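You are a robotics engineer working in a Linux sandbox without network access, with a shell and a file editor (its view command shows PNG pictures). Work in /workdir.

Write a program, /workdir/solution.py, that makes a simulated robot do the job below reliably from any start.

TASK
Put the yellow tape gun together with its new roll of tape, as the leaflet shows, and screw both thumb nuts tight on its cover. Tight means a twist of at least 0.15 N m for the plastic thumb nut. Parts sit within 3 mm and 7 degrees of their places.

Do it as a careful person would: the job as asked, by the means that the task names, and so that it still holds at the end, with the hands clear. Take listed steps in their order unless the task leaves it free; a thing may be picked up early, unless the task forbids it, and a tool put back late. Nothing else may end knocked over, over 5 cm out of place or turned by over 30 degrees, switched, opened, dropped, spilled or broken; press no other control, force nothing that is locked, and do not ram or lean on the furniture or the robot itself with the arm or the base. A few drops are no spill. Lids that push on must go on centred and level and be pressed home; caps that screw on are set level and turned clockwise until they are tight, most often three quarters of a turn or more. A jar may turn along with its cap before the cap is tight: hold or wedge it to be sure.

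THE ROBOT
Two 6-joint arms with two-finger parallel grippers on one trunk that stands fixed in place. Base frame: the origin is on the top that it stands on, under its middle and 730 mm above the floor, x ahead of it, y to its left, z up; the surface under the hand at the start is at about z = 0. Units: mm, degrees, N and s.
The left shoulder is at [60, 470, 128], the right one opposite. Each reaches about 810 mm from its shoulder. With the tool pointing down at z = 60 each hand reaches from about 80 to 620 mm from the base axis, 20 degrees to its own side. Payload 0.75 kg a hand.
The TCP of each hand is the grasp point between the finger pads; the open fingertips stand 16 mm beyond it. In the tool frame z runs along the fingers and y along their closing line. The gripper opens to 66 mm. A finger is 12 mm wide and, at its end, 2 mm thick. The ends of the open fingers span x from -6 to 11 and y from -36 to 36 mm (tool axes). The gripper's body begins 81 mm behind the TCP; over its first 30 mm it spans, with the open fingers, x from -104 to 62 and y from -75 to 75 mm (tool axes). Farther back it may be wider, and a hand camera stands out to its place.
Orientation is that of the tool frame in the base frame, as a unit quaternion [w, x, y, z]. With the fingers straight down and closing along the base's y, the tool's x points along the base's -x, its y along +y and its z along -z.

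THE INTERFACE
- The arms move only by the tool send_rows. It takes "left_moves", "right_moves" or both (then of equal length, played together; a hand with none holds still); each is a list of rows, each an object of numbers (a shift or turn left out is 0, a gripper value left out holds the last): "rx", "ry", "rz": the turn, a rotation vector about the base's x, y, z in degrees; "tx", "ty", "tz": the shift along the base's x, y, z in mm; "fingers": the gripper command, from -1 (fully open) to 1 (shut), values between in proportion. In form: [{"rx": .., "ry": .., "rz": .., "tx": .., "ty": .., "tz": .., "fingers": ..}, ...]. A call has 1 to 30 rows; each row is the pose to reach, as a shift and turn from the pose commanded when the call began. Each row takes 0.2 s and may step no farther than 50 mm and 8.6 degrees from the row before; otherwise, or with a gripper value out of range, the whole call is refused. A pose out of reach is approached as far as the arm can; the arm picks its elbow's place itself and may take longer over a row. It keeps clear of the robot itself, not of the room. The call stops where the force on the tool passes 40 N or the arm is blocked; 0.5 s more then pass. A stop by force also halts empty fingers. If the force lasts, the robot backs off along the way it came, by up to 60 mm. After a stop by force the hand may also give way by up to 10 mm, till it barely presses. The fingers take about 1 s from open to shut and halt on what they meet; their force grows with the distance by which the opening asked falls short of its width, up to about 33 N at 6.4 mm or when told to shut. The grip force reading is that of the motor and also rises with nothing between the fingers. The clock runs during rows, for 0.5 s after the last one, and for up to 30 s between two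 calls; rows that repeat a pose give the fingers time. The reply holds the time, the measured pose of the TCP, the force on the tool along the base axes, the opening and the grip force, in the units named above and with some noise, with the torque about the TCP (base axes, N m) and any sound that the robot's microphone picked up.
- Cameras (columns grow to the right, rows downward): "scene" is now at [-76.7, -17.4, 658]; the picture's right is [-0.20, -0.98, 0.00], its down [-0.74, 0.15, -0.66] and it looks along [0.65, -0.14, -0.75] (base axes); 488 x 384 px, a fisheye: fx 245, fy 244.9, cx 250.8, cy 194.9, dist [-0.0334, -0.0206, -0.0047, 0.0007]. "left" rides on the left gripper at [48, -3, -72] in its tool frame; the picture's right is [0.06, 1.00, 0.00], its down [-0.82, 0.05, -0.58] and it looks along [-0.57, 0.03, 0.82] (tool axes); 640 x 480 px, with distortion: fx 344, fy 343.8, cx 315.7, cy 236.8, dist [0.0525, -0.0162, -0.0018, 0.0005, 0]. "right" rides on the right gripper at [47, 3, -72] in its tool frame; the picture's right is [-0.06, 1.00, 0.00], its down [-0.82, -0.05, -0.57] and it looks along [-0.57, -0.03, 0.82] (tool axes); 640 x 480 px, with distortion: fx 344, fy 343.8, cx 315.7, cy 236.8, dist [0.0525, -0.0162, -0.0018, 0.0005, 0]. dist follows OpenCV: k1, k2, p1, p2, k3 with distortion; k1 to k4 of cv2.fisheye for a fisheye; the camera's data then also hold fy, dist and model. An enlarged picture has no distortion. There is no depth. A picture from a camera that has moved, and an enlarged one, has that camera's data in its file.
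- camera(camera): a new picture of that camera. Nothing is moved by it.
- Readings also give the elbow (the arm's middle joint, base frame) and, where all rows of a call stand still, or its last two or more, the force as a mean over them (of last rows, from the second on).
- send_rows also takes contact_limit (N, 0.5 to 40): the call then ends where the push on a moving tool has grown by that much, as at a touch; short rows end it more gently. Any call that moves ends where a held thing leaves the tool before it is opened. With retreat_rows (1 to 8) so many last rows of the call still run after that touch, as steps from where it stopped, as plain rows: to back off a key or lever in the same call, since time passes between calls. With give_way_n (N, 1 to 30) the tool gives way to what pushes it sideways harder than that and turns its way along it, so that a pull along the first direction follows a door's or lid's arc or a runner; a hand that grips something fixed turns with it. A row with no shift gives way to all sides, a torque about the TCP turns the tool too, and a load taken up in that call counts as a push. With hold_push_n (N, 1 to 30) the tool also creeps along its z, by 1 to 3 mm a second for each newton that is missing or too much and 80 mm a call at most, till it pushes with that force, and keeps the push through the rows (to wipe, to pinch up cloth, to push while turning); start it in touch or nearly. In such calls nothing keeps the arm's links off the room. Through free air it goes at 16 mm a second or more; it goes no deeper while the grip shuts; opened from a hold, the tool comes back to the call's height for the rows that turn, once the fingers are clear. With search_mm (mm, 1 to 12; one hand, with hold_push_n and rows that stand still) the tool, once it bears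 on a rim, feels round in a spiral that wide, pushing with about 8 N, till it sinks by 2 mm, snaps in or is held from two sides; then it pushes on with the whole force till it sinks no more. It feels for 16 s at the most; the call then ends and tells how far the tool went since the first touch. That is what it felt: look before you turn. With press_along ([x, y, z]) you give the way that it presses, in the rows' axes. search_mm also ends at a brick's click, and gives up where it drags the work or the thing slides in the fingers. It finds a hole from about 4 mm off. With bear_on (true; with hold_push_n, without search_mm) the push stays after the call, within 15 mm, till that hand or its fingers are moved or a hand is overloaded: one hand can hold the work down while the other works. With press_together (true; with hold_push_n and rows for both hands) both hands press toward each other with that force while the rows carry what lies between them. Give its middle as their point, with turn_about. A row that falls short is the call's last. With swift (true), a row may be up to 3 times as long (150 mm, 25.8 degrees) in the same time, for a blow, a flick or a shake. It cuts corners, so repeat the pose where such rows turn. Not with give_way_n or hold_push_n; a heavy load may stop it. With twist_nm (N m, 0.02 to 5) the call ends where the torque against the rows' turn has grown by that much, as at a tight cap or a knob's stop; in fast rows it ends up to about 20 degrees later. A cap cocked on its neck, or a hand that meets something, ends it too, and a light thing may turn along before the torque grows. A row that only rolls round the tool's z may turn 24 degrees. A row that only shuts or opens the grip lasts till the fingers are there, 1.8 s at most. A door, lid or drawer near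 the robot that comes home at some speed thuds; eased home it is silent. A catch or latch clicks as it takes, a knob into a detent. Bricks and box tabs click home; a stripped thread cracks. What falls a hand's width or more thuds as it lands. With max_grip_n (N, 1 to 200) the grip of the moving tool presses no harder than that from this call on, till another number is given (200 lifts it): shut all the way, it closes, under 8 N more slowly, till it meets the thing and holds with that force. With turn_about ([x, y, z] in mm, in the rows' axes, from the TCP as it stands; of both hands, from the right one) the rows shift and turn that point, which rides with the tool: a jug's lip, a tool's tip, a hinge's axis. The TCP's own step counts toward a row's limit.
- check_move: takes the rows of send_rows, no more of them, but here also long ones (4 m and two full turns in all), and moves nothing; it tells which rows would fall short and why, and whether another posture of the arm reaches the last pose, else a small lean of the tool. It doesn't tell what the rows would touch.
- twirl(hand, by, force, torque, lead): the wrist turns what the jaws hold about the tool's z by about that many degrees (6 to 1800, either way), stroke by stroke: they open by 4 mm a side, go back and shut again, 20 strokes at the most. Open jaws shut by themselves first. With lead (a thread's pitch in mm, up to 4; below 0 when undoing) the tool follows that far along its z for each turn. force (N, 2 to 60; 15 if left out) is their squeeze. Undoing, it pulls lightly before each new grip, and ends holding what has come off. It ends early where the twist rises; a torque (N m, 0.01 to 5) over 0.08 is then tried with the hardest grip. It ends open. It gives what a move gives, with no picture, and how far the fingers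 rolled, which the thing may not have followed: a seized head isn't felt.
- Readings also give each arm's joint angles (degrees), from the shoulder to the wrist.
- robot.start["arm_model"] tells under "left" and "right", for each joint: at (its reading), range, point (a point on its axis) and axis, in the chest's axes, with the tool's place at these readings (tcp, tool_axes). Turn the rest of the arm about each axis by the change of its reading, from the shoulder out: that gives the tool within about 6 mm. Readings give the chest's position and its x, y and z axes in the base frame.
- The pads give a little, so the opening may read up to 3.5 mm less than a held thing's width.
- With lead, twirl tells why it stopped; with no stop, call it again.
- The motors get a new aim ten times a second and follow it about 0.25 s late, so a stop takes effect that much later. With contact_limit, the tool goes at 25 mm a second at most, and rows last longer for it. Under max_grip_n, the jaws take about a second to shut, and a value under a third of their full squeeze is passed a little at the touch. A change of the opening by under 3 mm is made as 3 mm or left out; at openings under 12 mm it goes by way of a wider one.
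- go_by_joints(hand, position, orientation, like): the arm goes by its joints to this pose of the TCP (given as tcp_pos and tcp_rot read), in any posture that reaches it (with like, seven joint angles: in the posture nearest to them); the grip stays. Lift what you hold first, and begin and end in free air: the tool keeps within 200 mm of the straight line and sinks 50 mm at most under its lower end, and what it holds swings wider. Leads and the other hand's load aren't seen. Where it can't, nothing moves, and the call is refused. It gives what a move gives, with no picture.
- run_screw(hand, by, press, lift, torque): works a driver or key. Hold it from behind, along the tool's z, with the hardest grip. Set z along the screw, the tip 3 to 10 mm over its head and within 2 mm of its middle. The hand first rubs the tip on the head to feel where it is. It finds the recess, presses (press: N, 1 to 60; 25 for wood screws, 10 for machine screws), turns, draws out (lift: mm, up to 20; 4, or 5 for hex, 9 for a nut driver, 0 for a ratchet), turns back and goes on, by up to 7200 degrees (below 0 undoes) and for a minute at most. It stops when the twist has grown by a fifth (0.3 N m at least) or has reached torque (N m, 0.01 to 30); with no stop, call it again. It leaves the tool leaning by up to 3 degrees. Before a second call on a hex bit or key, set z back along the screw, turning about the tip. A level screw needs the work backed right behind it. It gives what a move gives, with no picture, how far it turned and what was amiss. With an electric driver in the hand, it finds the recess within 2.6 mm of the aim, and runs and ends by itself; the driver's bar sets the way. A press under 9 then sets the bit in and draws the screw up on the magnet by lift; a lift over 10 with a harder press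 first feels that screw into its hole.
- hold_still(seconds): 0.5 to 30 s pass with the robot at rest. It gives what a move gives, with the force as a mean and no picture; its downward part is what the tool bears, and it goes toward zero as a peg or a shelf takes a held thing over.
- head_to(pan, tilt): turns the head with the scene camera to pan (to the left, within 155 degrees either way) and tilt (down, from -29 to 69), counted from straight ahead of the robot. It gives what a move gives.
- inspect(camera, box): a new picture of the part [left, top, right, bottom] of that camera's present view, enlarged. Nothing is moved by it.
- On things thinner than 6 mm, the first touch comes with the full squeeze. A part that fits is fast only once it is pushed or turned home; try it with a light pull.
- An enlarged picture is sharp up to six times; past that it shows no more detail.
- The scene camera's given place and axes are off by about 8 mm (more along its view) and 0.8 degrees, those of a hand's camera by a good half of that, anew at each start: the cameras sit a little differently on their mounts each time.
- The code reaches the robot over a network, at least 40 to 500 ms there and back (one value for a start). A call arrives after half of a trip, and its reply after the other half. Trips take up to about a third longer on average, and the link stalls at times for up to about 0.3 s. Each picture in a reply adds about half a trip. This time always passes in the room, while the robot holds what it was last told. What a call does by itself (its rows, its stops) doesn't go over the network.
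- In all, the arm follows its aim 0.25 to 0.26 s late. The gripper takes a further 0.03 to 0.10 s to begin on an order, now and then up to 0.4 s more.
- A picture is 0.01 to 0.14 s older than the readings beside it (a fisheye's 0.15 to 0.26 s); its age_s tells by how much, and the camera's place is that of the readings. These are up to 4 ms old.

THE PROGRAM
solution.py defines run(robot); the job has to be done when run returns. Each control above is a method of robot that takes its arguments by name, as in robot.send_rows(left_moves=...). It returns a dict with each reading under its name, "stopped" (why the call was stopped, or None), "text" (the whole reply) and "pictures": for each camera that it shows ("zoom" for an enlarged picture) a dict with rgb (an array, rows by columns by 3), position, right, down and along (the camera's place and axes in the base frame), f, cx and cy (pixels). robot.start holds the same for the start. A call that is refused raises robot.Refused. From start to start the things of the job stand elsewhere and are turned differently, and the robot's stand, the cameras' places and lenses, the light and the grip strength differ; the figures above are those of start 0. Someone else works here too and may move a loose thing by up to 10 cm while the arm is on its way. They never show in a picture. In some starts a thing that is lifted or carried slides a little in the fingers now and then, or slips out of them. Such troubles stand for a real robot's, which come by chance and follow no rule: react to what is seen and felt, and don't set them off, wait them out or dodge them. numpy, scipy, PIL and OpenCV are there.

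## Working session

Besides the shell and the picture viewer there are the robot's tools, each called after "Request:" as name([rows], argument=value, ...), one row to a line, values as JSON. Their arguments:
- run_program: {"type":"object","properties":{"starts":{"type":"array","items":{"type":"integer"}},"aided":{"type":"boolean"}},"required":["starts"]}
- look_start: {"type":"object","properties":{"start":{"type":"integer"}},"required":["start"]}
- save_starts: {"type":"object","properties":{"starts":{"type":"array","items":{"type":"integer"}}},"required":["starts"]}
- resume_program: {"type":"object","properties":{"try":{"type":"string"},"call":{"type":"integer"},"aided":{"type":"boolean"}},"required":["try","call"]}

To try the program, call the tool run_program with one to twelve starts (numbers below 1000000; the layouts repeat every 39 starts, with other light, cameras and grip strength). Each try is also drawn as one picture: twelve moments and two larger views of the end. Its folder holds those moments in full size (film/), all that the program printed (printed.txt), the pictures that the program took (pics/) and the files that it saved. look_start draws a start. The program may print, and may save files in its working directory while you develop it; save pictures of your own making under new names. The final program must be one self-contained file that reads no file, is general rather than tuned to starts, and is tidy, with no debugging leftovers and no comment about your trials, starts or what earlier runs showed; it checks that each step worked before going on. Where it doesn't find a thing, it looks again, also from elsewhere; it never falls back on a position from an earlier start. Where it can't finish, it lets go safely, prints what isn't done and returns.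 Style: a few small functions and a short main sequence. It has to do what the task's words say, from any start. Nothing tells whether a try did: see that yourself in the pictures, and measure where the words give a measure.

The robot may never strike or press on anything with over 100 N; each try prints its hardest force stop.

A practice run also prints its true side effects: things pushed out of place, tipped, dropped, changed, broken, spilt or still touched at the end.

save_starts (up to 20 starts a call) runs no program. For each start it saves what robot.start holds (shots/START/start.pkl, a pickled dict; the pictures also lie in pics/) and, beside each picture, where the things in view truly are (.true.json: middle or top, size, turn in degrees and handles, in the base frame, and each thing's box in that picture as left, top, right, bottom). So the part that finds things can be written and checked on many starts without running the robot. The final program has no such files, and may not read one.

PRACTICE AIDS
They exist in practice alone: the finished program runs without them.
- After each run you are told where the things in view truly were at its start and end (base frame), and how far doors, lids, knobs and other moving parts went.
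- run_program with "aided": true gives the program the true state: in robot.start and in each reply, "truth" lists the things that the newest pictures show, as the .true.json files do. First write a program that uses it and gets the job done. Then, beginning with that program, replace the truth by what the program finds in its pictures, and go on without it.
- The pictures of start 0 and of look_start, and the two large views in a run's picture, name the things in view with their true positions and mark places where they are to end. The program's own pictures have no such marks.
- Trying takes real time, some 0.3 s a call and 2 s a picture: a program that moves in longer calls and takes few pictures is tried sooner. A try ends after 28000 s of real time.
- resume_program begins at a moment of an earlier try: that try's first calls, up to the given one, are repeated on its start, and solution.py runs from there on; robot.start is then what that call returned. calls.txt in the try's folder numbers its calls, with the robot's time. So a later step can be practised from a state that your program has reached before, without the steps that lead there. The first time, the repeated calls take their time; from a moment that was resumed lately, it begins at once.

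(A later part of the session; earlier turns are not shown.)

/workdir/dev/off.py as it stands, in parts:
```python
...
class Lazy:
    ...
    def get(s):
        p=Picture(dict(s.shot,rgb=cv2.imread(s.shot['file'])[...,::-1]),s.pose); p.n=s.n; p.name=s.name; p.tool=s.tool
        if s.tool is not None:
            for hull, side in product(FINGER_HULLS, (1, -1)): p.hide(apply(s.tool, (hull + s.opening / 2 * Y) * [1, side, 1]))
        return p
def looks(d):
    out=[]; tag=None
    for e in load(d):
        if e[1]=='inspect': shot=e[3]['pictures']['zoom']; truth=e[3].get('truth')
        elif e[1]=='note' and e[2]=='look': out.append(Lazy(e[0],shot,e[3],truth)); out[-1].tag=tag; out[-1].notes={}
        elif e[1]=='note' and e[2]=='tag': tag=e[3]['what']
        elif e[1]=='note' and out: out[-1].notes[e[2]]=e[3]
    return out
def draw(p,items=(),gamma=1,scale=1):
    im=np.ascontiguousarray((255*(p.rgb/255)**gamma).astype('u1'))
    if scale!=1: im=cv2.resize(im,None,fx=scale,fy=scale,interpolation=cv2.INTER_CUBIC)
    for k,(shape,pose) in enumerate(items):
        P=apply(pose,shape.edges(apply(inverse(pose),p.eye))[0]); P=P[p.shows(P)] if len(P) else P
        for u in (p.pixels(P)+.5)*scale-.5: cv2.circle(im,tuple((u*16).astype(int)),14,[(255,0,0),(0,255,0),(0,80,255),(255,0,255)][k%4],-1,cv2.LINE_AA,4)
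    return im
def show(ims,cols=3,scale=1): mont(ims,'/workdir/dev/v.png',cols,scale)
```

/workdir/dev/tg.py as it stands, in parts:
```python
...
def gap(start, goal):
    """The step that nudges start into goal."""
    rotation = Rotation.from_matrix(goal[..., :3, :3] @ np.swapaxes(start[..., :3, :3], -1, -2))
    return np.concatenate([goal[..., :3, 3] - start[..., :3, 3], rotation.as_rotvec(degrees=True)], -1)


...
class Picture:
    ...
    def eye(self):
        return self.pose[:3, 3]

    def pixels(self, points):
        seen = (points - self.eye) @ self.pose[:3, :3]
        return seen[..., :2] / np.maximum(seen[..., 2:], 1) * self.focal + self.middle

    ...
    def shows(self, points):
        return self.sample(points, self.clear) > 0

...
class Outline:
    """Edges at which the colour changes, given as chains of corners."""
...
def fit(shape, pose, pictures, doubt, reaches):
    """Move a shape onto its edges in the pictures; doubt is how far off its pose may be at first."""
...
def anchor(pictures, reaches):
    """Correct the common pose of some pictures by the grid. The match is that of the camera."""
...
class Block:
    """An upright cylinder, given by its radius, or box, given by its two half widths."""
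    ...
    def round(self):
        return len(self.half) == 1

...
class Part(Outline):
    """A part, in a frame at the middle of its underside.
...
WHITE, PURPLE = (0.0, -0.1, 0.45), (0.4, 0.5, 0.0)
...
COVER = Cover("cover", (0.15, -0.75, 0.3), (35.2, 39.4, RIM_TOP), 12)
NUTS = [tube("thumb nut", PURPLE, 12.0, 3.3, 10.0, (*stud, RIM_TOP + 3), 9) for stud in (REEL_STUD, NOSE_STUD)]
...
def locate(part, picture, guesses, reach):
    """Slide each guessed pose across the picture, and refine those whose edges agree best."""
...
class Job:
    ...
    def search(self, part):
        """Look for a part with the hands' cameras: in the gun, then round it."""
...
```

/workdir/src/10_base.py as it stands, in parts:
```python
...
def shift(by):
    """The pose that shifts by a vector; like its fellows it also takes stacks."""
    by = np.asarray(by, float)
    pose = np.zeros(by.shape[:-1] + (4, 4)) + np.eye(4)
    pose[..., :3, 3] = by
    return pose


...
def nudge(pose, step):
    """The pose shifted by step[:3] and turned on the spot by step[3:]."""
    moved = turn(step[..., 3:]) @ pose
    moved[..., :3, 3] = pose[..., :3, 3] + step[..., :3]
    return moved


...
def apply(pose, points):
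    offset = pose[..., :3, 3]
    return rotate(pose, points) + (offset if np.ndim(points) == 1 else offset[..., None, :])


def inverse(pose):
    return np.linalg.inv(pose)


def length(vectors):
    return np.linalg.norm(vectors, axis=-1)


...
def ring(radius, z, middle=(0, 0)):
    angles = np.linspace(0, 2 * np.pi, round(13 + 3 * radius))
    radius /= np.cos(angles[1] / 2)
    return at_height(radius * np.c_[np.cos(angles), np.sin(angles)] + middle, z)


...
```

```bash
cd /workdir; cat src/50_bench.py
```

```text
# ---------------------------------------------------------------- the bench

def prism(outline, top):
    return np.r_[at_height(outline, 0), at_height(outline, top)]


def post(middle, radius, top):
    return prism(ring(radius, 0, middle)[:, :2], top)


# Things are given by the corners of their convex pieces.
WALLS = np.stack([at_height(RIM, RIM_TOP), inset(at_height(RIM, RIM_TOP), WALL), at_height(RIM, BOARD_TOP)], 1)
GUN = [prism([*RIM, [8, 133], [-9, 131]], 14), *np.concatenate([WALLS[:-1], WALLS[1:]], 1),
       prism([[15, -66], [-9, -108], [-14, -150], [-5, -165], [25, -160], [64, -104], [55, -64]], 35),
       post(REEL_STUD, 4.5, 49), post(NOSE_STUD, 6, 49), *(post(pin, 2.5, 25) for pin in GUARD_PINS),
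       *(post(pin, 3, 31) for pin in (IDLER_PIN, WINDING_PIN, GUIDE_PIN, NOSE_PIN)),
       *(post(peg, 6, 25) for peg in ((-25, 78), (-25, -14), (78, 86)))]
LEAFLET = [prism(list(product((165 + 0.45 * z, 400), (-270, 270))), z + 10) for z in range(0, 260, 10)]
BOARD_CORNERS = np.concatenate(BOARD.chains())


def pieces(part, pose):
    return [apply(pose, np.concatenate(block.chains())) for block in part.blocks]


def settle(part, match, picture):
    """The pose of a part that was seen, made to agree with the ground unless it lies on something else."""
    pose, sight = match.pose, match.pose[:3, 3] - picture.eye
    up = rotate(pose, pose[2, :3].round())
    if angle_between(unit(up), Z) < 7 and length(up) < 1.1:
        middle = apply(pose, part.middle)
        pose = shift(middle) @ turn(np.degrees(np.cross(up, Z))) @ shift(-middle) @ pose
        doubt = [2, 2, 0.1, 0.1, 0.1, 3]
    else:
        doubt = [2, 2, 1, 3, 3, 3]
    rested = set_down(part, pose, unit(sight))
    if length(gap(pose, rested)[:3]) > 1.5 + (length(sight) / 120) ** 2:
        return match.pose
    return fit(part, rested, [picture], doubt, (1.6, 1.0)).pose


class Survey:
    """A map of the colours on the bench as compared with the board's grey, and of what stands out from the ground."""
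    POINTS = ground(np.array([-50, 0, 20]), 540, 2.0)[110:-110]

    def __init__(self, camera, hidden):
        self.camera, colours, shown = camera, [], []
        for points in np.array_split(self.POINTS, 3, 1):
            picture = camera.look(points.mean((0, 1)), 340)
            for corners in hidden:
                picture.hide(corners)
            colours.append(tint(picture.sample(points)))
            shown.append(picture.shows(points))
        colours, shown = cv2.GaussianBlur(np.hstack(colours), (0, 0), 0.7), np.hstack(shown)
        self.colours = colours - np.median(colours[shown & (BOARD.distance(self.POINTS) < 10)], 0)
        odd = [length((colours - median_filter(colours, 81, axes=axis)) / [0.2, 0.2, 0.3]) for axis in (0, 1)]
        self.odd = np.minimum(*odd).clip(0, 1) ** 2 * shown

    def find(self, part, misses, fallen=False):
        """Look closely at the patches of a part's colour and size, less keenly where a hand has missed it."""
        spread = np.array([0.13, 0.15, 0.5]) + 0.2 * length(part.colour[:2])
        alike = self.odd * np.exp(-0.5 * length((self.colours - part.colour) / spread) ** 2)
        size = 20 if part is COVER else part.radius
        score = cv2.GaussianBlur(alike, (0, 0), 0.3 * size) - 1.5 * cv2.GaussianBlur(alike, (0, 0), 0.75 * size)
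        for place in misses:
            score[length(self.POINTS - place) < 30] *= 0.6
        for _ in range(6):
            place = self.POINTS.reshape(-1, 3)[score.argmax()]
            picture = self.camera.look(place, part.radius + 35)
            match = locate(part, picture, attitudes(part, place, picture.eye, fallen), 8 + 0.5 * size)
            if match.share > 0.42:
                self.odd[length(self.POINTS - apply(match.pose, part.middle)) < size + 8] = 0
                return settle(part, match, picture)
            score[length(self.POINTS - place) < size + 5] = 0
        return None


class Relief:
    """How high things stand at each square mm, and how high within some margins round it."""
    MARGINS, WEIGHTS = (0, 2, 5, 12), (6.0, 1.0, 0.25, 0.05)
    HALF = np.array([600, 900])

    def __init__(self, things):
        self.heights = np.zeros(2 * self.HALF[::-1] + 1, np.uint8)
        for corners in sorted(things, key=lambda corners: corners[:, 2].max()):
            cv2.fillConvexPoly(self.heights, cv2.convexHull(self.cells(corners)), corners[:, 2].max())
        discs = [cv2.getStructuringElement(cv2.MORPH_ELLIPSE, (2 * margin + 1,) * 2) for margin in self.MARGINS]
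        self.around = np.stack([cv2.dilate(self.heights, disc) for disc in discs], -1)

    def cells(self, points):
        return (points[..., :2].clip(-self.HALF, self.HALF) + self.HALF + 0.5).astype(np.int32)

    def crowding(self, points):
        """The cost of putting each set of points so near to things."""
        x, y = np.moveaxis(self.cells(points), -1, 0)
        return (self.around[y, x] - points[..., 2:].astype(np.float32)).max(-2).clip(0, 12) @ self.WEIGHTS

    def free_spot(self, radius, near):
        """A spot on the board near a point, with room for a thing of some radius."""
        room = cv2.distanceTransform((self.heights <= BOARD_TOP).astype(np.uint8), cv2.DIST_L2, 5)
        spots = at_height(list(product(range(-120, 100, 10), range(-350, 351, 10))), BOARD_TOP)
        x, y = self.cells(spots).T
        return spots[(length(spots - near) - 30 * room[y, x].clip(0, radius + 25)).argmin()]


# ---------------------------------------------------------------- choosing a grasp

def hand_points(opening):
    """Points on the fingers and on the gripper's body, in the tool's frame."""
    up, across = np.array(list(product((0, 4, 8, 12, 17, 24, 34, 48), (-1, 0, 1)))).T
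    finger = np.c_[3.5 + across * (5 + 0.37 * up), opening / 2 + 1.6 + 0.45 * up, 16 - up]
    body = [[62, 15, -60], [45, 22, -55], [80, 25, -100], [15, 75, -78], [-15, 75, -78], [35, 35, -200],
            [-35, 35, -200], *product((-50, -70, -90, -107), (8, 26), [-75]), *product([-107], (8, 26), (-95, -115))]
    return np.concatenate([np.r_[finger, body] * [1, side, 1] for side in (1, -1)])


def grasps(part):
    """The tool poses in a part's frame from which the fingers can take it, and its width in each."""
    grip, poses, widths = part.grip, [], []
    for yaw, pitch in product(range(0, 360, 15 if grip.round else 90), (0, 15, -15, 28, -28, 39, -39, 51, -51)):
        lean = np.radians(pitch)
        height = max(grip.high - 4, grip.low + 2.5 + 5.4 * np.cos(lean) + 5 * abs(np.sin(lean)))
        poses.append(turn(Z, yaw) @ shift([3.5 * np.sin(lean), 0, height]) @ turn(Y, pitch) @ DOWN @ shift(-PINCH))
        widths.append(2 * grip.half[0 if yaw % 180 else -1])
    return np.array(poses), np.array(widths)


def raised(pose):
    return shift(max(0, CARRY - pose[2, 3]) * Z) @ pose


def aloft(poses):
    """Where the tool is clear to turn, before or after it visits a pose."""
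    return shift(poses[..., :3, 3].clip([-130, -999, CARRY], [70, 999, 999]) - poses[..., :3, 3]) @ poses


def way_in(tools):
    """The poses through which the tool comes to others."""
    return np.array([aloft(tools), tools @ shift(-APPROACH * Z), tools])


def awkwardness(arms, relief, part, poses, slack):
    """The cost of holding a part, by arm, by the part's pose and by grasp, with the fingers slack mm wider than it."""
    holds, widths = grasps(part)
    tools = poses[:, None] @ holds
    cost = relief.crowding(apply(tools, np.array([hand_points(width + slack) for width in widths])))
    cost += (angle_between(tools[..., :3, 2], -Z) / 18) ** 2 + 4 * (-tools[..., 2, 0]).clip(0)
    return cost + np.array([arm.strain(way_in(tools)).max(0) for arm in arms])


@dataclass
class Plan:
    arm: Arm
    grasp: np.ndarray   # the tool's pose in the part's frame
    width: float
    target: np.ndarray  # the part's pose at the end
    final: bool         # whether that is its seat


def plan_move(arms, relief, part, pose, seat, whim):
    """Choose how to take a part to its seat, or else to a spot from which that is easier. whim varies the choice."""
    holds, widths = grasps(part)
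    spins = turn(Z, np.arange(0, 360, 15))
    seats = seat @ spins[::1 if part.grip.round else 12 if part is GUARD else 24]
    handy = apply(arms[0].base, np.array([[230, 0, 0], [280, 200, 0], [280, -200, 0]]))
    rests = np.concatenate([shift(relief.free_spot(part.radius, near)) @ spins for near in handy])
    take = awkwardness(arms, relief, part, pose[None], SLACK)
    take += np.random.default_rng(whim).uniform(0, 2 * whim, take.shape)
    put, rest = 1.5 * awkwardness(arms, relief, part, seats, 4), awkwardness(arms, relief, part, rests, SLACK)
    onward = (rest + put.min(1, keepdims=True)).min((0, 2), keepdims=True).clip(0, HOPELESS / 3)
    costs, targets = take + np.concatenate([put, rest + onward + 8], 1), np.r_[seats, rests]
    while costs.min() < HOPELESS:
        arm, target, grasp = np.unravel_index(costs.argmin(), costs.shape)
        if not arms[arm].reaches(way_in(pose @ holds[grasp])):
            costs[arm, :, grasp] = HOPELESS
        elif not arms[arm].reaches(way_in(targets[target] @ holds[grasp])):
            costs[arm, target, grasp] = HOPELESS
        else:
            return Plan(arms[arm], holds[grasp], widths[grasp], targets[target], target < len(seats))
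    raise Trouble(f"no hand can take the {part.name} where it lies")
```

```bash
cd /workdir; cat src/60_handling.py src/70_job.py
```

```text
# ---------------------------------------------------------------- handling

def spun_like(pose, model, period=None):
    """A pose spun about its own z, by whole periods if one is given, to be most like a model."""
    angle = twist(inverse(pose) @ model)
    return pose @ turn(Z, angle - (wrap(angle, period) if period else 0))


def see(arm, part, pose, reach):
    """Find a part near a pose with the hand's camera. Gives the match and the picture."""
    picture = arm.look(apply(pose, part.middle), part.radius + reach)
    spins = np.linspace(-12, 12, 7) if part.period else [0]
    for tilts in ([[0, 0, 0]], list(product((0, 10, -10, 20, -20), (0, 10, -10, 20, -20), [0]))):
        guesses = pose @ shift(part.middle) @ turn(np.array(tilts))[:, None] @ shift(-part.middle) @ turn(Z, spins)
        match = locate(part, picture, guesses.reshape(-1, 4, 4), reach)
        if match.share > SURE + 0.15:
            break
    if match.share < SURE:
        raise Missed(f"the {part.name} is not where it should be")
    return match, picture


def sits(part, pose, seat):
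    """Whether a part is in its seat, or a nut on its thread."""
    off = pose[:3, 3] - seat[:3, 3]
    return length(off[:2]) < 3 and off[2] < (8.3 if part in NUTS else 2) and angle_between(pose[:3, 2], Z) < 6


def approach(plan, part, pose):
    """Bring the hand near a part. Gives the part's pose as it is seen from there."""
    arm = plan.arm
    arm.travel(aloft(pose @ plan.grasp))
    arm.move(pose @ plan.grasp @ shift(-APPROACH * Z))
    arm.learn(arm.look())
    return settle(part, *see(arm, part, pose, 12))


def pick(plan, part, pose):
    """Take a part and lift it. Gives its pose in the tool's frame."""
    arm = plan.arm
    goal = spun_like(pose, arm.pose @ inverse(plan.grasp), None if part.grip.round else 180) @ plan.grasp
    arm.fingers(plan.width + SLACK)
    arm.move(goal @ shift(-16 * Z))
    arm.arrive(goal)
    held = inverse(arm.pose) @ pose
    arm.fingers(0, max_grip_n=GRIP)
    if not -4 < arm.opening - plan.width < 2.5:
        raise Trouble(f"the fingers did not close on the {part.name}")
    arm.move(shift(APPROACH * Z) @ arm.pose, 12)
    arm.move(aloft(arm.pose))
    return shift(-apply(held, part.middle)[1] * Y) @ held


def in_hand(arm, part, held):
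    """Measure how a part sits in the fingers."""
    match, picture = see(arm, part, arm.pose @ held, 8)
    shape = part.rim if part is COVER else part
    unmoved = fit(shape, arm.pose @ held, [picture], [0.7, 0.7, 0.5, 1, 1, 3], (1.6, 1.2, 1.0, 1.0))
    return inverse(arm.pose) @ (unmoved if unmoved.share > match.share - 0.05 else match).pose


def let_go(arm, width):
    arm.fingers(width + 4)
    arm.move(shift(30 * Z) @ arm.pose, 8)
    arm.fingers(WIDE_OPEN)


def put_down(plan, part, held):
    arm = plan.arm
    arm.travel(aloft(plan.target @ plan.grasp), 25)
    held = in_hand(arm, part, held)
    goal = spun_like(plan.target, arm.pose @ held) @ inverse(held)
    arm.move(shift(15 * Z) @ goal, 15)
    arm.move(goal, 4)
    let_go(arm, plan.width + 4)


def meshed(gear, seat, mate, mate_pose):
    """A gear's seat, spun so that a gap faces the tooth of its mate."""
    toward = heading(seat[:3, 3] - mate_pose[:3, 3])
    tooth = toward + 180 + ((toward - heading(mate_pose[:3, 0])) / mate.period - 0.5) * gear.period
    return shift(seat[:3, 3]) @ turn(Z, tooth)


def thread_on(arm, part, held, seat):
    """Bring a held part's hole over its pin and dip it till it has taken. Gives its pose in the tool's frame."""
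    depth, enough = (3.0, 1.0) if part in NUTS else (6.0, 3.3)
    for attempt in range(7):
        held = in_hand(arm, part, held)
        mouth = shift(part.entry * Z) @ spun_like(seat, arm.pose @ held, part.period)
        arm.move(shift(4.5 * Z) @ mouth @ inverse(held), 12)
        arm.steer(held, shift(0.25 * attempt * turn(Z, 137 * attempt)[:3, 0]) @ mouth, 0.45)
        for push in (0, 1.5):
            arm.dip(held, mouth[2, 3] - depth - push)
            held = in_hand(arm, part, held)
            off = gap(mouth, arm.pose @ held)
            if off[2] < -enough and length(off[:2]) < 3 and length(off[3:5]) < 6:
                return held
        arm.move(shift(18 * Z) @ arm.pose, 8)
    raise Trouble(f"the {part.name} does not go onto its pin")


def lower(arm, part, held, seat):
    """Slide a part down its pin, wiggling it where it catches."""
    goal = spun_like(seat, arm.pose @ held, part.period)
    for push, wiggle in enumerate((0, 0, 5, -5, 11, -11)):
        arm.move(shift(-(0.5 + 0.5 * push) * Z) @ goal @ turn(Z, wiggle * part.grip.round) @ inverse(held), 4)
        if (arm.pose @ held)[2, 3] < seat[2, 3] + 1.5:
            return


def tighten(arm, nut, seat, pose):
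    """Run a nut down its stud in strokes, the last of them step by step, till the wrist feels it tight."""
    poise = turn(Z, arm.outward(seat[:3, 3]) + STROKE / 2) @ DOWN @ shift([-0.7, 0, -18.7])
    width, felt = 2 * nut.grip.half[0], [0]
    arm.move(aloft(shift(seat[:3, 3]) @ poise))
    for _ in range(16):
        arm.fingers(width + 9)
        arm.roll(-STROKE / 2 - arm.joints[5])
        arm.rest()
        pose = shift(see(arm, nut, pose, 8)[0].pose[:3, 3])
        arm.arrive(pose @ poise)
        free = min(STROKE, 360 * (pose[2, 3] - seat[2, 3] - 0.7) / THREAD)
        arm.fingers(0, max_grip_n=13 if free > 90 else 200)
        if free > 90:
            arm.roll(free)
            continue
        while arm.joints[5] < STROKE / 2 and length(gap(pose, arm.pose)[:2]) < 3.5:
            arm.roll(4 if felt[-1] > 0.1 else 13)
            felt.append(arm.torque)
            if felt[-1] >= TIGHT and felt[-2] >= 0.75 * TIGHT:
                return let_go(arm, width + 5)
    raise Trouble("a thumb nut does not get tight")


# ---------------------------------------------------------------- the job

class Job:
    """The robot at work, and what it knows about the gun."""

    def __init__(self, robot):
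        self.arms = [Arm(robot, name) for name in ("left", "right")]
        self.head = Head(robot)
        for arm in self.arms:
            arm.calibrate(self.head.base)
            arm.park()
        stands = [post((0, 0), 55, 12), post((0, 0), 25, 250)]
        stands += [post((60, y), radius, top) for y in (470, -470) for radius, top in ((105, 12), (72, 250))]
        self.surroundings = [*LEAFLET, *(apply(self.head.base, corners) for corners in stands)]
        self.body, self.seated, self.misses = np.eye(4), {}, {part: [] for part in PARTS}

    def loose_parts(self):
        """The poses of the loose parts that the head sees."""
        self.head.follow_board()
        for arm in self.arms:
            arm.base = self.head.base
        survey = Survey(self.head, [*GUN, *self.surroundings])
        loose = sorted((part for part in PARTS if part not in self.seated), key=lambda part: -length(part.colour[:2]))
        poses = {part: survey.find(part, self.misses[part]) for part in loose}
        nuts = [nut for nut in NUTS if nut in poses]
        poses.update(zip(nuts, sorted(map(poses.get, nuts), key=lambda pose: np.inf if pose is None else pose[1, 3])))
        return {part: pose for part, pose in poses.items() if pose is not None}

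    def search(self, part):
        """Look for a part with the hands' cameras: in the gun, then round it."""
        hidden = [corners for item in self.seated.items() if item[0] in NUTS for corners in pieces(*item)]
        spots = [BODY_MIDDLE, *at_height(list(product((-170, 80), (0, -250, 250))), 0)]
        for spot, arm in product(spots, self.arms):
            view = arm.viewpoint(spot)
            if arm.strain(view) < HOPELESS and arm.reaches(view[None]):
                try:
                    arm.move(view)
                    pose = Survey(arm, hidden).find(part, self.misses[part], fallen=True)
                finally:
                    arm.park()
                if pose is not None:
                    return pose
        raise Stuck(f"the {part.name} is nowhere in sight")

    def find_seat(self, arm, part):
        """Where a part's seat is as reckoned by an arm that hovers over it."""
        picture = arm.look()
        arm.learn(picture)
        match = find_body(picture, self.body)
        if match.share > 0.5 and COVER not in self.seated:
            self.body = match.pose
        seat = arm.camera_pose @ inverse(picture.pose) @ self.body @ part.seat
        mate = {IDLER: LARGE_GEAR, SMALL_GEAR: IDLER}.get(part)
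        return meshed(part, seat, mate, self.seated[mate]) if mate else seat

    def fit_in(self, plan, part, held):
        """Put a held part onto its pin, and see that it sits."""
        arm = plan.arm
        arm.travel(shift((70 - plan.target[2, 3]) * Z) @ plan.target @ plan.grasp, 25)
        seat = self.find_seat(arm, part)
        held = thread_on(arm, part, held, seat)
        if part not in NUTS:
            lower(arm, part, held, seat)
        left_at = arm.pose @ held
        let_go(arm, plan.width)
        pose = see(arm, part, left_at, 6)[0].pose
        if not sits(part, pose, seat):
            raise Trouble(f"the {part.name} does not sit in its place")
        self.seated[part] = pose

    def bring(self, part, attempt):
        """Take a part to its seat, or at least nearer to it."""
        loose = self.loose_parts()
        pose, seat = loose.pop(part) if part in loose else self.search(part), self.body @ part.seat
        others = [corners for item in {**loose, **self.seated}.items() for corners in pieces(*item)]
        plan = plan_move(self.arms, Relief([BOARD_CORNERS, *GUN, *self.surroundings, *others]), part, pose, seat, attempt)
        try:
            try:
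                pose = approach(plan, part, pose)
            except Missed:
                self.misses[part].append(pose[:3, 3])
                raise
            if sits(part, pose, seat):
                self.seated[part] = pose
            else:
                (self.fit_in if plan.final else put_down)(plan, part, pick(plan, part, pose))
        finally:
            withdraw(plan.arm, pose @ plan.grasp)

    def screw_down(self, nut):
        over = {arm: aloft(nut.seat @ turn(Z, arm.outward(nut.seat[:3, 3])) @ DOWN) for arm in self.arms}
        arm = min(over, key=lambda arm: arm.strain(over[arm]))
        try:
            arm.move(over[arm])
            tighten(arm, nut, self.find_seat(arm, nut), self.seated[nut])
        except Missed:
            del self.seated[nut]
            raise
        finally:
            withdraw(arm)

    def install(self, part):
        """Work at a part till it is in its place and, if it is a nut, tight."""
        for attempt in range(12):
            try:
                if part not in self.seated:
                    self.bring(part, attempt)
                if part in self.seated:
                    return self.screw_down(part) if part in NUTS else None
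            except Trouble as trouble:
                print(f"Trying again: {trouble}.")
        raise Stuck(f"too many tries with the {part.name}")


def withdraw(arm, source=None):
    """Free a hand and park it. What it still holds goes back to the tool pose that it was taken from."""
    with suppress(Trouble):
        if arm.holding and source is not None and length(gap(arm.pose, source)[:3]) > 10:
            for pose in (raised(arm.pose), aloft(source), shift(20 * Z) @ source, shift(2 * Z) @ source):
                arm.move(pose, 15)
    with suppress(Trouble):
        if arm.opening < WIDE_OPEN - 2:
            let_go(arm, arm.opening + 2)
        arm.move(shift(40 * Z) @ aloft(arm.pose))
    arm.park()


def run(robot):
    to_do = list(PARTS)
    try:
        job = Job(robot)
        while to_do:
            job.install(to_do[0])
            to_do.pop(0)
        print("The tape gun is put together and both thumb nuts are tight.")
    except (Stuck, Trouble, robot.Refused) as trouble:
        print(f"Stopped: {trouble}. Not yet fast in the gun:", ", ".join(part.name for part in to_do))
```

```bash
cd /workdir; cat dev/tbody2.py; cat dev/off.py; cat dev/pv.py; cat dev/drv.py; cat dev/main.py; ls runs | tail -8
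```

```text
import sys,re,glob; sys.path.insert(0,'/workdir/dev')
from off import *
np.set_printoptions(precision=1,suppress=True,linewidth=200)
INNER=Outline([inset(at_height(RIM,RIM_TOP),WALL)],2.0)
S=np.array([[*REEL_STUD,40],[*NOSE_STUD,40]]); f=lambda P:(apply(P,S)-S)[:,:2].ravel()[:3]
ims=[]; E=[]
for d in sys.argv[1:]:
    L=open(f'/workdir/runs/{d}/log.txt').read().split('\n'); P={k.n:k for k in looks("/workdir/runs/"+d)}; h=None
    for i,l in enumerate(L):
        m=re.match(r'(\d+) follow_board',l)
        if m:
            n=int(m[1]); ps=[P[k].get() for k in(n-2,n-1,n) if k in P]
            for q in ps: q.pose=ps[-1].pose
            anchor(ps,(6,3,1.5)); anchor(ps[:1],(1.5,1)); h=find_body(ps[0],np.eye(4),(4,3,2,1.5,1)); 
        m=re.match(r'(\d+) find_seat \[(.*?)\]',l)
        if m and h is not None:
            n=int(m[1]); z=float(m[2].split()[2])
            p=P[n].get(); g=anchor([p],(4,1.5,.8))
            a=find_body(p,h.pose,(1.5,1)); b=fit(BODY,h.pose,[p,ps[0]],[2,2,.3,.05,.05,.5],(3,2,1.5,1,1))
            if z>39: print(d[-7:],n,'head',f(h.pose),round(h.share,2),'both',f(a.pose),round(a.share,2),'joint',f(b.pose),round(b.share,2),g.count)
            else: E.append(np.r_[f(h.pose)-f(a.pose),h.share,a.share])
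            if z>39 and len(ims)<2 and '22' in d: ims.append(draw(ps[0],[(BODY,b.pose)],scale=2)[250:800,100:900])
            h=None
np.set_printoptions(precision=2); print(np.mean(E,0),np.std(E,0),np.min(E,0),np.max(E,0)); show(ims,2,1)
"""offline helpers"""
import sys,time,pickle,glob; sys.path.insert(0,'/workdir/dev')
import tg; from tg import *; from rec import load; from mont import mont
np.set_printoptions(precision=2,suppress=True,linewidth=200)
class Lazy:
    def __init__(s,n,shot,note,truth): s.n=n; s.shot=shot; s.truth=truth; s.__dict__.update(note)
    def get(s):
        p=Picture(dict(s.shot,rgb=cv2.imread(s.shot['file'])[...,::-1]),s.pose); p.n=s.n; p.name=s.name; p.tool=s.tool
        if s.tool is not None:
            for hull, side in product(FINGER_HULLS, (1, -1)): p.hide(apply(s.tool, (hull + s.opening / 2 * Y) * [1, side, 1]))
        return p
def looks(d):
    out=[]; tag=None
    for e in load(d):
        if e[1]=='inspect': shot=e[3]['pictures']['zoom']; truth=e[3].get('truth')
        elif e[1]=='note' and e[2]=='look': out.append(Lazy(e[0],shot,e[3],truth)); out[-1].tag=tag; out[-1].notes={}
        elif e[1]=='note' and e[2]=='tag': tag=e[3]['what']
        elif e[1]=='note' and out: out[-1].notes[e[2]]=e[3]
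    return out
def draw(p,items=(),gamma=1,scale=1):
    im=np.ascontiguousarray((255*(p.rgb/255)**gamma).astype('u1'))
    if scale!=1: im=cv2.resize(im,None,fx=scale,fy=scale,interpolation=cv2.INTER_CUBIC)
    for k,(shape,pose) in enumerate(items):
        P=apply(pose,shape.edges(apply(inverse(pose),p.eye))[0]); P=P[p.shows(P)] if len(P) else P
        for u in (p.pixels(P)+.5)*scale-.5: cv2.circle(im,tuple((u*16).astype(int)),14,[(255,0,0),(0,255,0),(0,80,255),(255,0,255)][k%4],-1,cv2.LINE_AA,4)
    return im
def show(ims,cols=3,scale=1): mont(ims,'/workdir/dev/v.png',cols,scale)
"""pv.py run n n n : show the looks with these call numbers, with the matches drawn"""
from off import *
d=glob.glob('/workdir/runs/'+sys.argv[1])[0]; L={l.n:l for l in looks(d)}; ims=[]
for n in map(int,sys.argv[2:]):
    l=L[n] if n>0 else list(L.values())[n]; p=l.get(); it=[]
    if 'match' in l.notes:
        m=l.notes['match']; part=PARTS[m['part']]; it=[(part,m['pose'])]+([(part.rim,m['pose'])] if part is COVER else [])
    im=draw(p,it); cv2.putText(im,str(l.n),(4,16),0,.6,(255,0,0),2); ims.append(im)
show(ims,3 if len(ims)!=4 else 2,.75 if len(ims)>2 else 1)
"""development helpers round the program"""
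import sys,time; sys.path.insert(0,'/workdir/dev')
import tg; from tg import *; from rec import Rec
np.set_printoptions(precision=2,suppress=True,linewidth=200)
LOG=None
def log(*a):
    global LOG
    if LOG is None: LOG=open('log.txt','w')
    print(*a,file=LOG,flush=True)
def hook(robot):
    robot=Rec(robot)
    mv=Arm.move
    def move(s,goal,*a,**k):
        q0=s.joints; mv(s,goal,*a,**k); robot.note('move',name=s.name,q0=q0,goal=s.joints_for(goal),q=s.joints); log(robot.n,s.name,'move',goal[:3,3].round(0),'err',gap(goal,s.pose),'dq',s.joints-s.joints_for(goal))
    Arm.move=move
    ln=Arm.learn
    def learn(s,p,*a,**k):
        before=s.camera_pose; t=time.process_time(); ok=ln(s,p,*a,**k)
        log(robot.n,s.name,'learn',ok,'pred',gap(before,p.pose),'res',gap(s.camera_pose,p.pose),'mount',s.errors[1],round(time.process_time()-t,2)); return ok
    Arm.learn=learn
    lk=Camera.look
    def look(s,*a,**k):
        p=lk(s,*a,**k); p.n=robot.n; robot.note('look',pose=p.pose,name=s.name,tool=getattr(s,'pose',None),opening=getattr(s,'opening',None)); return p
    Camera.look=look
    def wrapf(name,fn,owner=tg):
        f=getattr(owner,name)
        def g(*a,**k):
            t=time.process_time(); r=f(*a,**k); log(robot.n,name,*fn(r,*a,**k),f'[{time.process_time()-t:.1f}s]'); return r
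        setattr(owner,name,g)
    tilt=lambda p:round(float(angle_between(p[:3,2],Z)),1)
    def loc(r,part,p,g,reach):
        robot.note('match',part=PARTS.index(part),pose=r.pose); return part.name,r.pose[:3,3],'tilt',tilt(r.pose),'share',round(r.share,2),r.count,'from guess',gap(g[len(g)//2],r.pose) if len(g) in(1,7) else ''
    wrapf('locate',loc)
    wrapf('settle',lambda r,part,m,p:(part.name,r[:3,3],tilt(r)))
    wrapf('plan_move',lambda r,arms,rel,part,pose,*a:('=====',part.name,r.arm.name,'final',r.final,'w',r.width,'target',r.target[:3,3],'q take',r.arm.joints_for(pose@r.grasp).round(),'q put',r.arm.joints_for(r.target@r.grasp).round(),'pitch',180-tilt(r.grasp)))
    wrapf('in_hand',lambda r,arm,part,held:(part.name,r[:3,3],'change',gap(held,r),'open',arm.opening))
    wrapf('steer',lambda r,s,held,goal,tol:("left",gap(goal,s.pose@held)),Arm)
    def dip(r,s,held,h): return 'at',(s.pose@held)[:3,3],'wanted z',round(h,1)
    wrapf('dip',dip,Arm)
    wrapf('arrive',lambda r,s,goal:(gap(goal,s.pose),),Arm)
    od=Arm.order
    def order(s,c,**k):
        try: return od(s,c,**k)
        except Trouble as t: log(robot.n,'REFUSED',t); raise
    Arm.order=order
    wrapf('reaches',lambda r,s,p:(s.name,r),Arm)
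    wrapf('fingers',lambda r,s,o,**k:(o,s.opening),Arm)
    wrapf('find_seat',lambda r,s,arm,part:(r[:3,3],'body',gap(np.eye(4),s.body)),Job)
    wrapf('lower',lambda r,arm,part,held,seat:(gap(seat,arm.pose@held)[:3],))
    wrapf('follow_board',lambda r,s:(s.base[:3,3],s.camera_pose[:3,3]),Head)
    wrapf('roll',lambda r,s,a:(round(a),'tq',s.torque,s.opening,s.pose[:3,3].round(1)),Arm)
    tg.print=lambda *a:log(robot.n,'PRINT',*a)
    tp=Job.bring
    def try_part(s,*a,**k): save(s,f'state{robot.n}.pkl'); log(robot.n,'STATE saved'); return tp(s,*a,**k)
    Job.bring=try_part
    return robot
import pickle
class P(pickle.Pickler):
    def persistent_id(s,o): return 'robot' if isinstance(o,Rec) else PARTS.index(o) if isinstance(o,Part) else None
def save(o,f):
    with open(f,'wb') as h: P(h).dump(o)
def restore(f,robot):
    class U(pickle.Unpickler):
        def persistent_load(s,i): return robot if i=='robot' else PARTS[i]
    return U(open(f,'rb')).load()
import sys; sys.path.insert(0,'/workdir/dev')
from drv import *
import traceback
def run(robot):
    robot=hook(robot)
    try: tg.run(robot)
    except Exception: log('PRINT',traceback.format_exc())
023_start0
023_start10
023_start22
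023_start5
024_start10
024_start22
024_start27
024_start33
```

```bash
cd /workdir; grep -n "find_seat\|thread_on" runs/024_start22/log.txt | tail -30 | cut -c1-220; cat dev/l.sh; cat dev/sum.py
```

```text
78:80 find_seat [ 35.27 -14.54  14.91] body [-0.04  0.02  0.04 -0.01 -0.01  0.01] [0.1s]
133:124 find_seat [16.18 23.78 14.97] body [-0.6  -0.73  0.01 -0.01 -0.01  0.11] [0.1s]
186:168 find_seat [39.75 47.03 15.03] body [-0.64 -1.02  0.   -0.01 -0.    0.17] [0.1s]
240:219 find_seat [39.78 47.07 21.1 ] body [-0.63 -1.02 -0.03 -0.   -0.01  0.13] [0.1s]
290:267 find_seat [ 34.41 -15.7   20.89] body [-0.53 -0.91 -0.01 -0.   -0.    0.11] [0.1s]
337:312 find_seat [ -0.69 119.86  14.97] body [-0.77 -1.06  0.01 -0.   -0.    0.18] [0.1s]
382:351 find_seat [-1.82 62.22 15.26] body [-0.74 -1.03  0.   -0.   -0.    0.27] [0.1s]
425:392 find_seat [81.29  2.52 14.08] body [-0.87 -1.11  0.03 -0.    0.    0.24] [0.1s]
469:434 find_seat [34.33 38.52 36.9 ] body [-0.64 -1.01 -0.06 -0.    0.    0.27] [0.1s]
508:471 find_seat [ 34.77 -15.73  40.25] body [-0.64 -1.01 -0.06 -0.    0.    0.27] [0.1s]
523:489 find_seat [ 34.7  -15.31  39.94] body [-0.64 -1.01 -0.06 -0.    0.    0.27] [0.1s]
631:599 find_seat [28.11 88.49 39.86] body [-0.64 -1.01 -0.06 -0.    0.    0.27] [0.1s]
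669:631 find_seat [28.33 88.16 40.2 ] body [-0.64 -1.01 -0.06 -0.    0.    0.27] [0.1s]
#!/bin/bash
# l.sh run from to [pattern]
awk -v a=$2 -v b=$3 '$1>=a && $1<=b' /workdir/runs/$1/log.txt | grep -E "${4:-.}" | sed -E 's/ +/ /g; s/\[ /[/g; s/ \[[0-9.]+s\]//' | cut -c1-${5:-170}
"""one line per plan"""
import sys,glob,re
for d in sorted(glob.glob('/workdir/runs/'+sys.argv[1]+'*')):
    o=[]
    for l in open(d+'/log.txt'):
        w=l.split()
        if len(w)<2: continue
        if w[1]=='plan_move': m=re.search(r'===== (\S+).* (left|right) final (\w+).*pitch (\d+)',l); o.append(f"| {w[0]} {m[1]} {m[2][0].upper()}{m[4] if m[4]!='0' else ''}{'' if m[3]=='True' else '>rest'}")
        elif w[1]=='steer': o[-1]+='s'
        elif w[1]=='dip': o[-1]+='d'
        elif 'PRINT' in w[:2]: o.append('\n    !'+l.strip()[:150].replace('PRINT ','').replace('Trying again: ','')+'\n')
        elif 'Error' in w[0]: o.append(l)
    print(d.split('/')[-1],' '.join(o))
```

```bash
cd /workdir; python3 dev/pv.py 024_start22 471 489 599 631
```

```text
(no output)
```

View /workdir/dev/v.png

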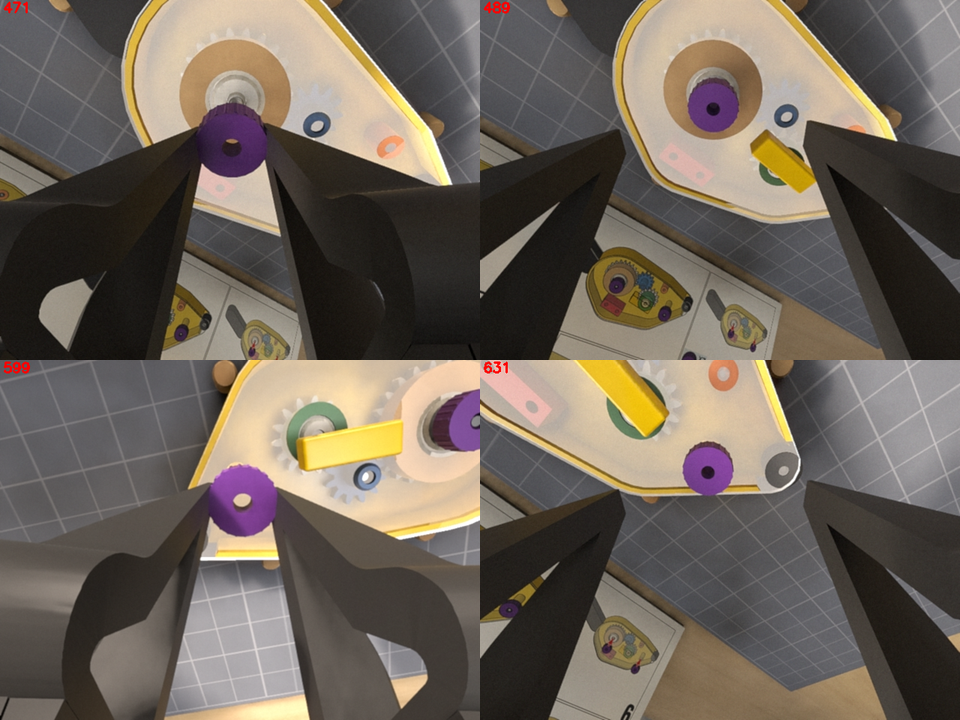

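```bash
cd /workdir; cat > dev/tstud.py <<'E'
import sys,re,glob; sys.path.insert(0,'/workdir/dev')
from off import *
STUD=Part("stud",WHITE,Block((3,),0,9),[],(0,0,0),0)
ims=[]
for d in sys.argv[1:]:
    P=looks("/workdir/runs/"+d)
    c=[l for l in P if 'match' in l.notes and l.notes['match']['part']==8 and l.name!='scene' and length(l.notes['match']['pose'][:3,3]-COVER.seat[:3,3])<3]
    l=c[-1]; p=l.get(); cover=l.notes['match']['pose']
    for nut in NUTS:
        g=cover@inverse(COVER.seat)@nut.seat; g=shift(g[:3,3])
        if not p.shows(g[None,:3,3])[0]: continue
        m=locate(STUD,p,g[None],4)
        print(d,l.n,gap(g,m.pose),m.share,m.count)
        u=p.pixels(apply(g,STUD.middle)).astype(int); s=5
        im=draw(p,[(STUD,m.pose)],scale=s); im=np.pad(im,((200,200),(200,200),(0,0)))[u[1]*s+50:u[1]*s+350,u[0]*s+50:u[0]*s+350]; ims.append(im)
show(ims,4,1)
E
python3 dev/tstud.py 023_start0 023_start5 024_start22 024_start27 024_start33
```

```text
023_start0 740 [-1.33  0.4  -1.55  0.7   3.57 -0.02] 0.7777777777777778 35
023_start0 740 [-0.28 -0.26 -1.21 -0.34 -1.87 -0.  ] 0.7333333333333333 33
023_start5 668 [ 0.01 -0.19 -1.22 -1.61  0.36 -0.03] 0.6521739130434783 30
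024_start22 443 [ 0.53  3.73  0.22 -3.26  0.19  0.03] 0.4888888888888889 22
024_start22 443 [ 0.31 -0.47 -0.53  0.94 -0.76 -0.  ] 0.6222222222222222 28
024_start27 441 [ 0.34  4.26  1.37 -5.   -2.92  0.05] 0.3333333333333333 15
024_start27 441 [-0.3  -1.38  1.97  4.31  0.22 -0.04] 0.7777777777777778 35
024_start33 437 [ 0.69  2.62  1.6  -4.7   2.37  0.02] 0.4888888888888889 22
024_start33 437 [-0.6   0.01 -1.32  4.23  2.12 -0.01] 0.8222222222222222 37
```

View /workdir/dev/v.png

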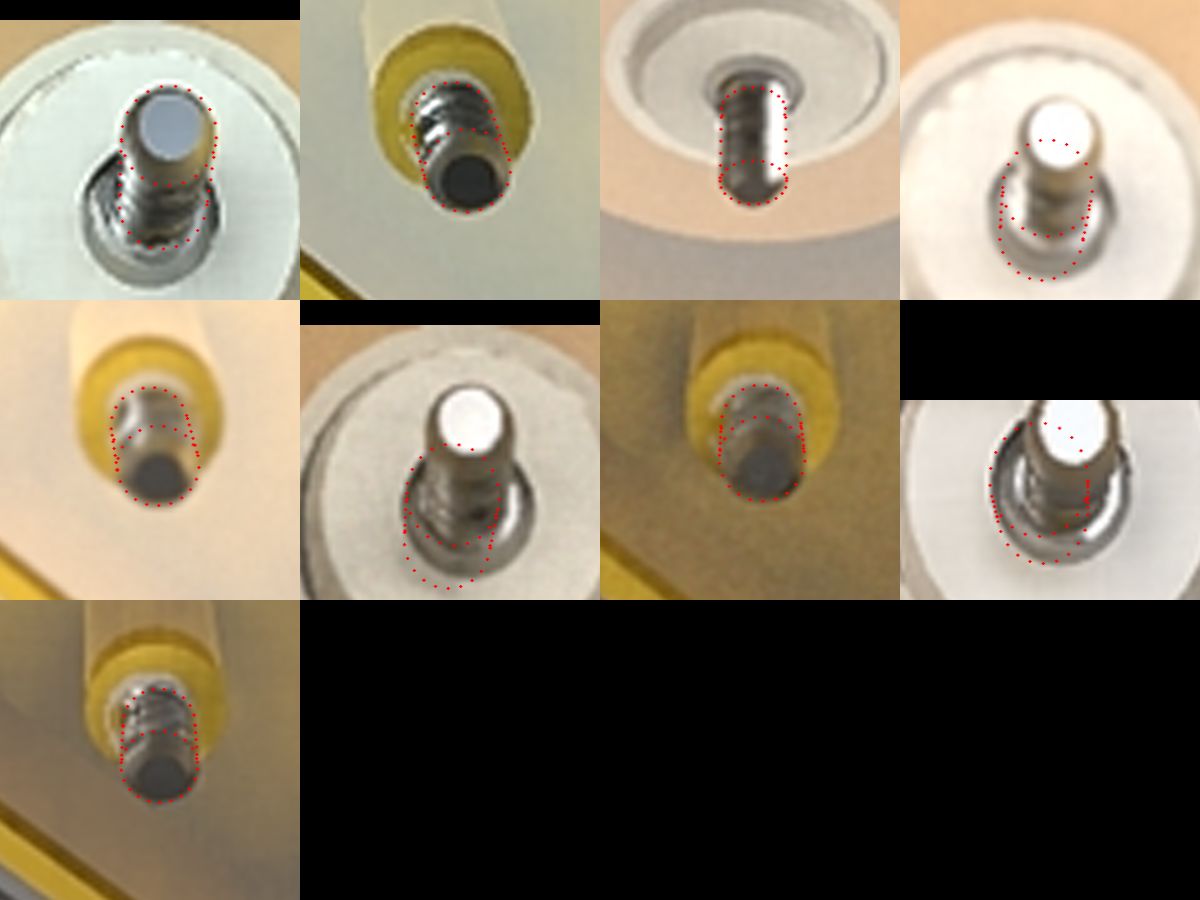

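```bash
cd /workdir; cat > dev/tstud.py <<'E'
import sys,re,glob; sys.path.insert(0,'/workdir/dev')
from off import *
class Stud(Part):
    def __init__(self):
        super().__init__("stud",WHITE,Block((3,),0,8),[],(0,0,0),0)
        Outline.__init__(self,[ring(2,9),ring(2,9),ring(3,8)],1)
    def refine(self,pose,picture):
        return fit(self,pose,[picture],[3,3,3,.1,.1,.1],(.8,.6,.6))
STUD=Stud()
ims=[]
for d in sys.argv[1:]:
    P=looks("/workdir/runs/"+d)
    c=[l for l in P if 'match' in l.notes and l.notes['match']['part']==8 and l.name!='scene' and length(l.notes['match']['pose'][:3,3]-COVER.seat[:3,3])<3]
    l=c[-1]; p=l.get(); cover=l.notes['match']['pose']
    B=[x for x in open(f'/workdir/runs/{d}/log.txt') if ' find_seat ' in x][-1]; B=nudge(np.eye(4),np.array(re.search(r'body \[(.*?)\]',B)[1].split(),float))
    for nut in NUTS:
        g=B@nut.seat; g=shift(g[:3,3])
        if not p.shows(g[None,:3,3])[0]: continue
        m=locate(STUD,p,g[None],4)
        top=apply(m.pose,9*Z); top=top+(top-p.eye)*(49-top[2])/(top-p.eye)[2]
        print(d,l.n,gap(g,m.pose)[:3],top-apply(g,9*Z),round(m.share,2),m.count)
        u=p.pixels(apply(g,STUD.middle)).astype(int); s=5
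        im=draw(p,[(STUD,m.pose)],scale=s); im=np.pad(im,((200,200),(200,200),(0,0)))[u[1]*s+50:u[1]*s+350,u[0]*s+50:u[0]*s+350]; ims.append(im)
show(ims,5,.8)
E
python3 dev/tstud.py 023_start0 023_start5 024_start22 024_start27 024_start33
```

```text
023_start0 740 [ 0.13 -1.09 -2.14] [ 0.3  -0.03  0.08] 0.66 44
023_start0 740 [ 0.38 -0.51  1.37] [0.21 0.04 0.06] 0.43 29
023_start5 668 [-0.29 -0.35 -1.37] [-0.39  1.44  0.09] 0.49 33
024_start22 443 [-0.26  0.35 -0.64] [-0.23  0.67  0.06] 0.79 53
024_start22 443 [-0.13 -0.25  1.49] [-0.25  0.3   0.06] 0.36 24
024_start27 441 [ 0.03 -0.4  -1.57] [0.01 0.36 0.04] 0.85 57
024_start27 441 [0.06 0.03 0.99] [0.03 0.39 0.06] 0.42 28
024_start33 437 [-0.12  0.18  0.02] [-0.12  0.18  0.03] 0.67 30
024_start33 437 [ 0.07 -1.18  2.14] [-0.08 -0.05  0.03] 0.45 30
```

View /workdir/dev/v.png

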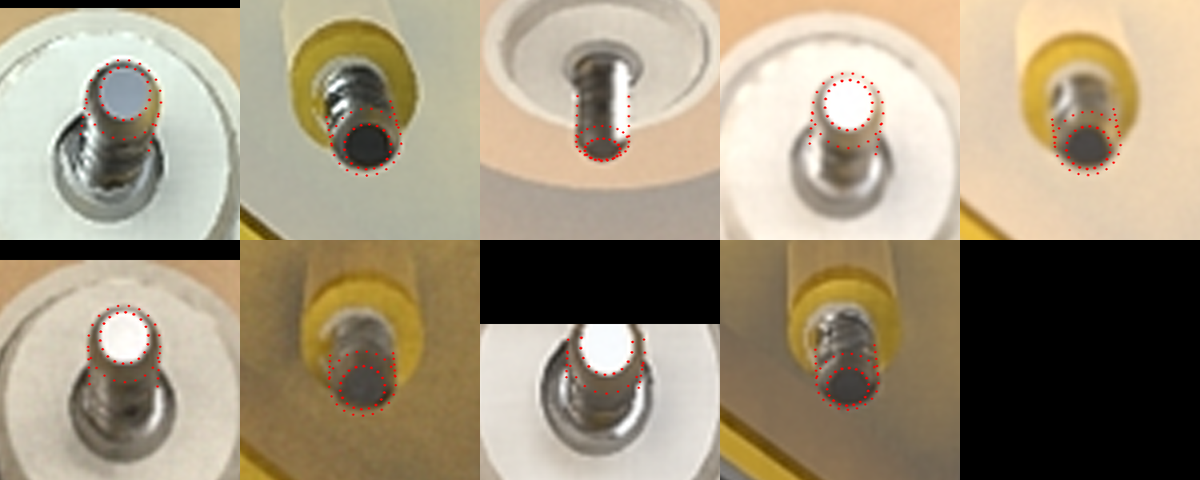

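```bash
cd /workdir; cat > dev/tstud2.py <<'E'
import sys,re,glob; sys.path.insert(0,'/workdir/dev')
from off import *
class Stud(Part):
    def __init__(self,r,R,c):
        super().__init__("stud",WHITE,Block((R,),0,9-c),[],(0,0,0),0)
        Outline.__init__(self,[ring(r,9),ring(R,9-c)],1)
    def refine(self,pose,picture):
        return fit(self,pose,[picture],[3,3,.1,.1,.1,.1],(.8,.6,.6))
data=[]
for d in sys.argv[1:]:
    P=looks("/workdir/runs/"+d)
    c=[l for l in P if 'match' in l.notes and l.notes['match']['part']==8 and l.name!='scene' and length(l.notes['match']['pose'][:3,3]-COVER.seat[:3,3])<3]
    l=c[-1]; p=l.get(); a=anchor([p],(3,1.5,.8)); print(a.count, gap(l.pose,p.pose))
    if a.count<25: p=l.get()
    B=[x for x in open(f'/workdir/runs/{d}/log.txt') if ' find_seat ' in x][-1]; B=nudge(np.eye(4),np.array(re.search(r'body \[(.*?)\]',B)[1].split(),float))
    for nut in NUTS:
        g=B@nut.seat; g=shift(g[:3,3])
        if p.shows(g[None,:3,3])[0]: data.append((p,g))
res=[]
for r,R,c in product((1.7,1.85,2),(2.7,2.85,3),(1,1.5,2,2.5)):
    S=Stud(r,R,c); ms=[locate(S,p,g[None],4) for p,g in data]; res.append((np.mean([m.share for m in ms]),r,R,c,ms))
res.sort(key=lambda x:-x[0])
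for x in res[:6]: print(x[:4],np.array([m.share for m in x[4]]))
for m,(p,g) in zip(res[0][4],data):
    top=apply(m.pose,9*Z); s=(top-p.eye)/(top-p.eye)[2]; top=top+s*(49-top[2]); print(top-apply(g,9*Z),s)
E
python3 dev/tstud2.py 023_start0 023_start5 024_start22 024_start27 024_start33
```

```text
116 [-0.28  0.04 -0.23  0.11  0.05 -0.02]
386 [-0.33 -0.02  0.11 -0.11 -0.02  0.05]
146 [ 0.02 -0.05  0.22 -0.09 -0.07 -0.01]
152 [ 0.    0.1  -0.12  0.01  0.01 -0.01]
183 [ 0.15  0.23  0.04 -0.09 -0.   -0.08]
(np.float64(0.5450847005468854), 2, 3, 1) [0.61 0.45 0.49 0.76 0.29 0.82 0.39 0.56 0.55]
(np.float64(0.5405495531545952), 1.85, 2.85, 1) [0.71 0.53 0.55 0.49 0.49 0.65 0.45 0.56 0.43]
(np.float64(0.5360144057623049), 2, 3, 1.5) [0.61 0.53 0.55 0.61 0.33 0.67 0.39 0.56 0.57]
(np.float64(0.5332132853141256), 2, 2.85, 1) [0.65 0.41 0.53 0.59 0.45 0.63 0.43 0.68 0.43]
(np.float64(0.5329491725768322), 2, 3, 2) [0.6  0.6  0.34 0.36 0.53 0.66 0.53 0.56 0.62]
(np.float64(0.5294784580498866), 1.85, 3, 1.5) [0.57 0.51 0.61 0.51 0.45 0.63 0.49 0.5  0.49]
[-0.1   0.38  0.08] [0.08 0.47 1.  ]
[ 0.01 -0.13  0.06] [ 0.13 -0.42  1.  ]
[-0.56  0.84  0.09] [-0.07  1.23  1.  ]
[-0.1   0.25  0.06] [0.03 0.45 1.  ]
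[-0.01 -0.12  0.06] [ 0.09 -0.39  1.  ]
[-0.02  0.49  0.04] [-0.02  0.47  1.  ]
[0.02 0.44 0.06] [ 0.03 -0.39  1.  ]
[-0.    0.21  0.03] [0.02 0.31 1.  ]
[ 0.15 -0.37  0.03] [ 0.07 -0.53  1.  ]
```

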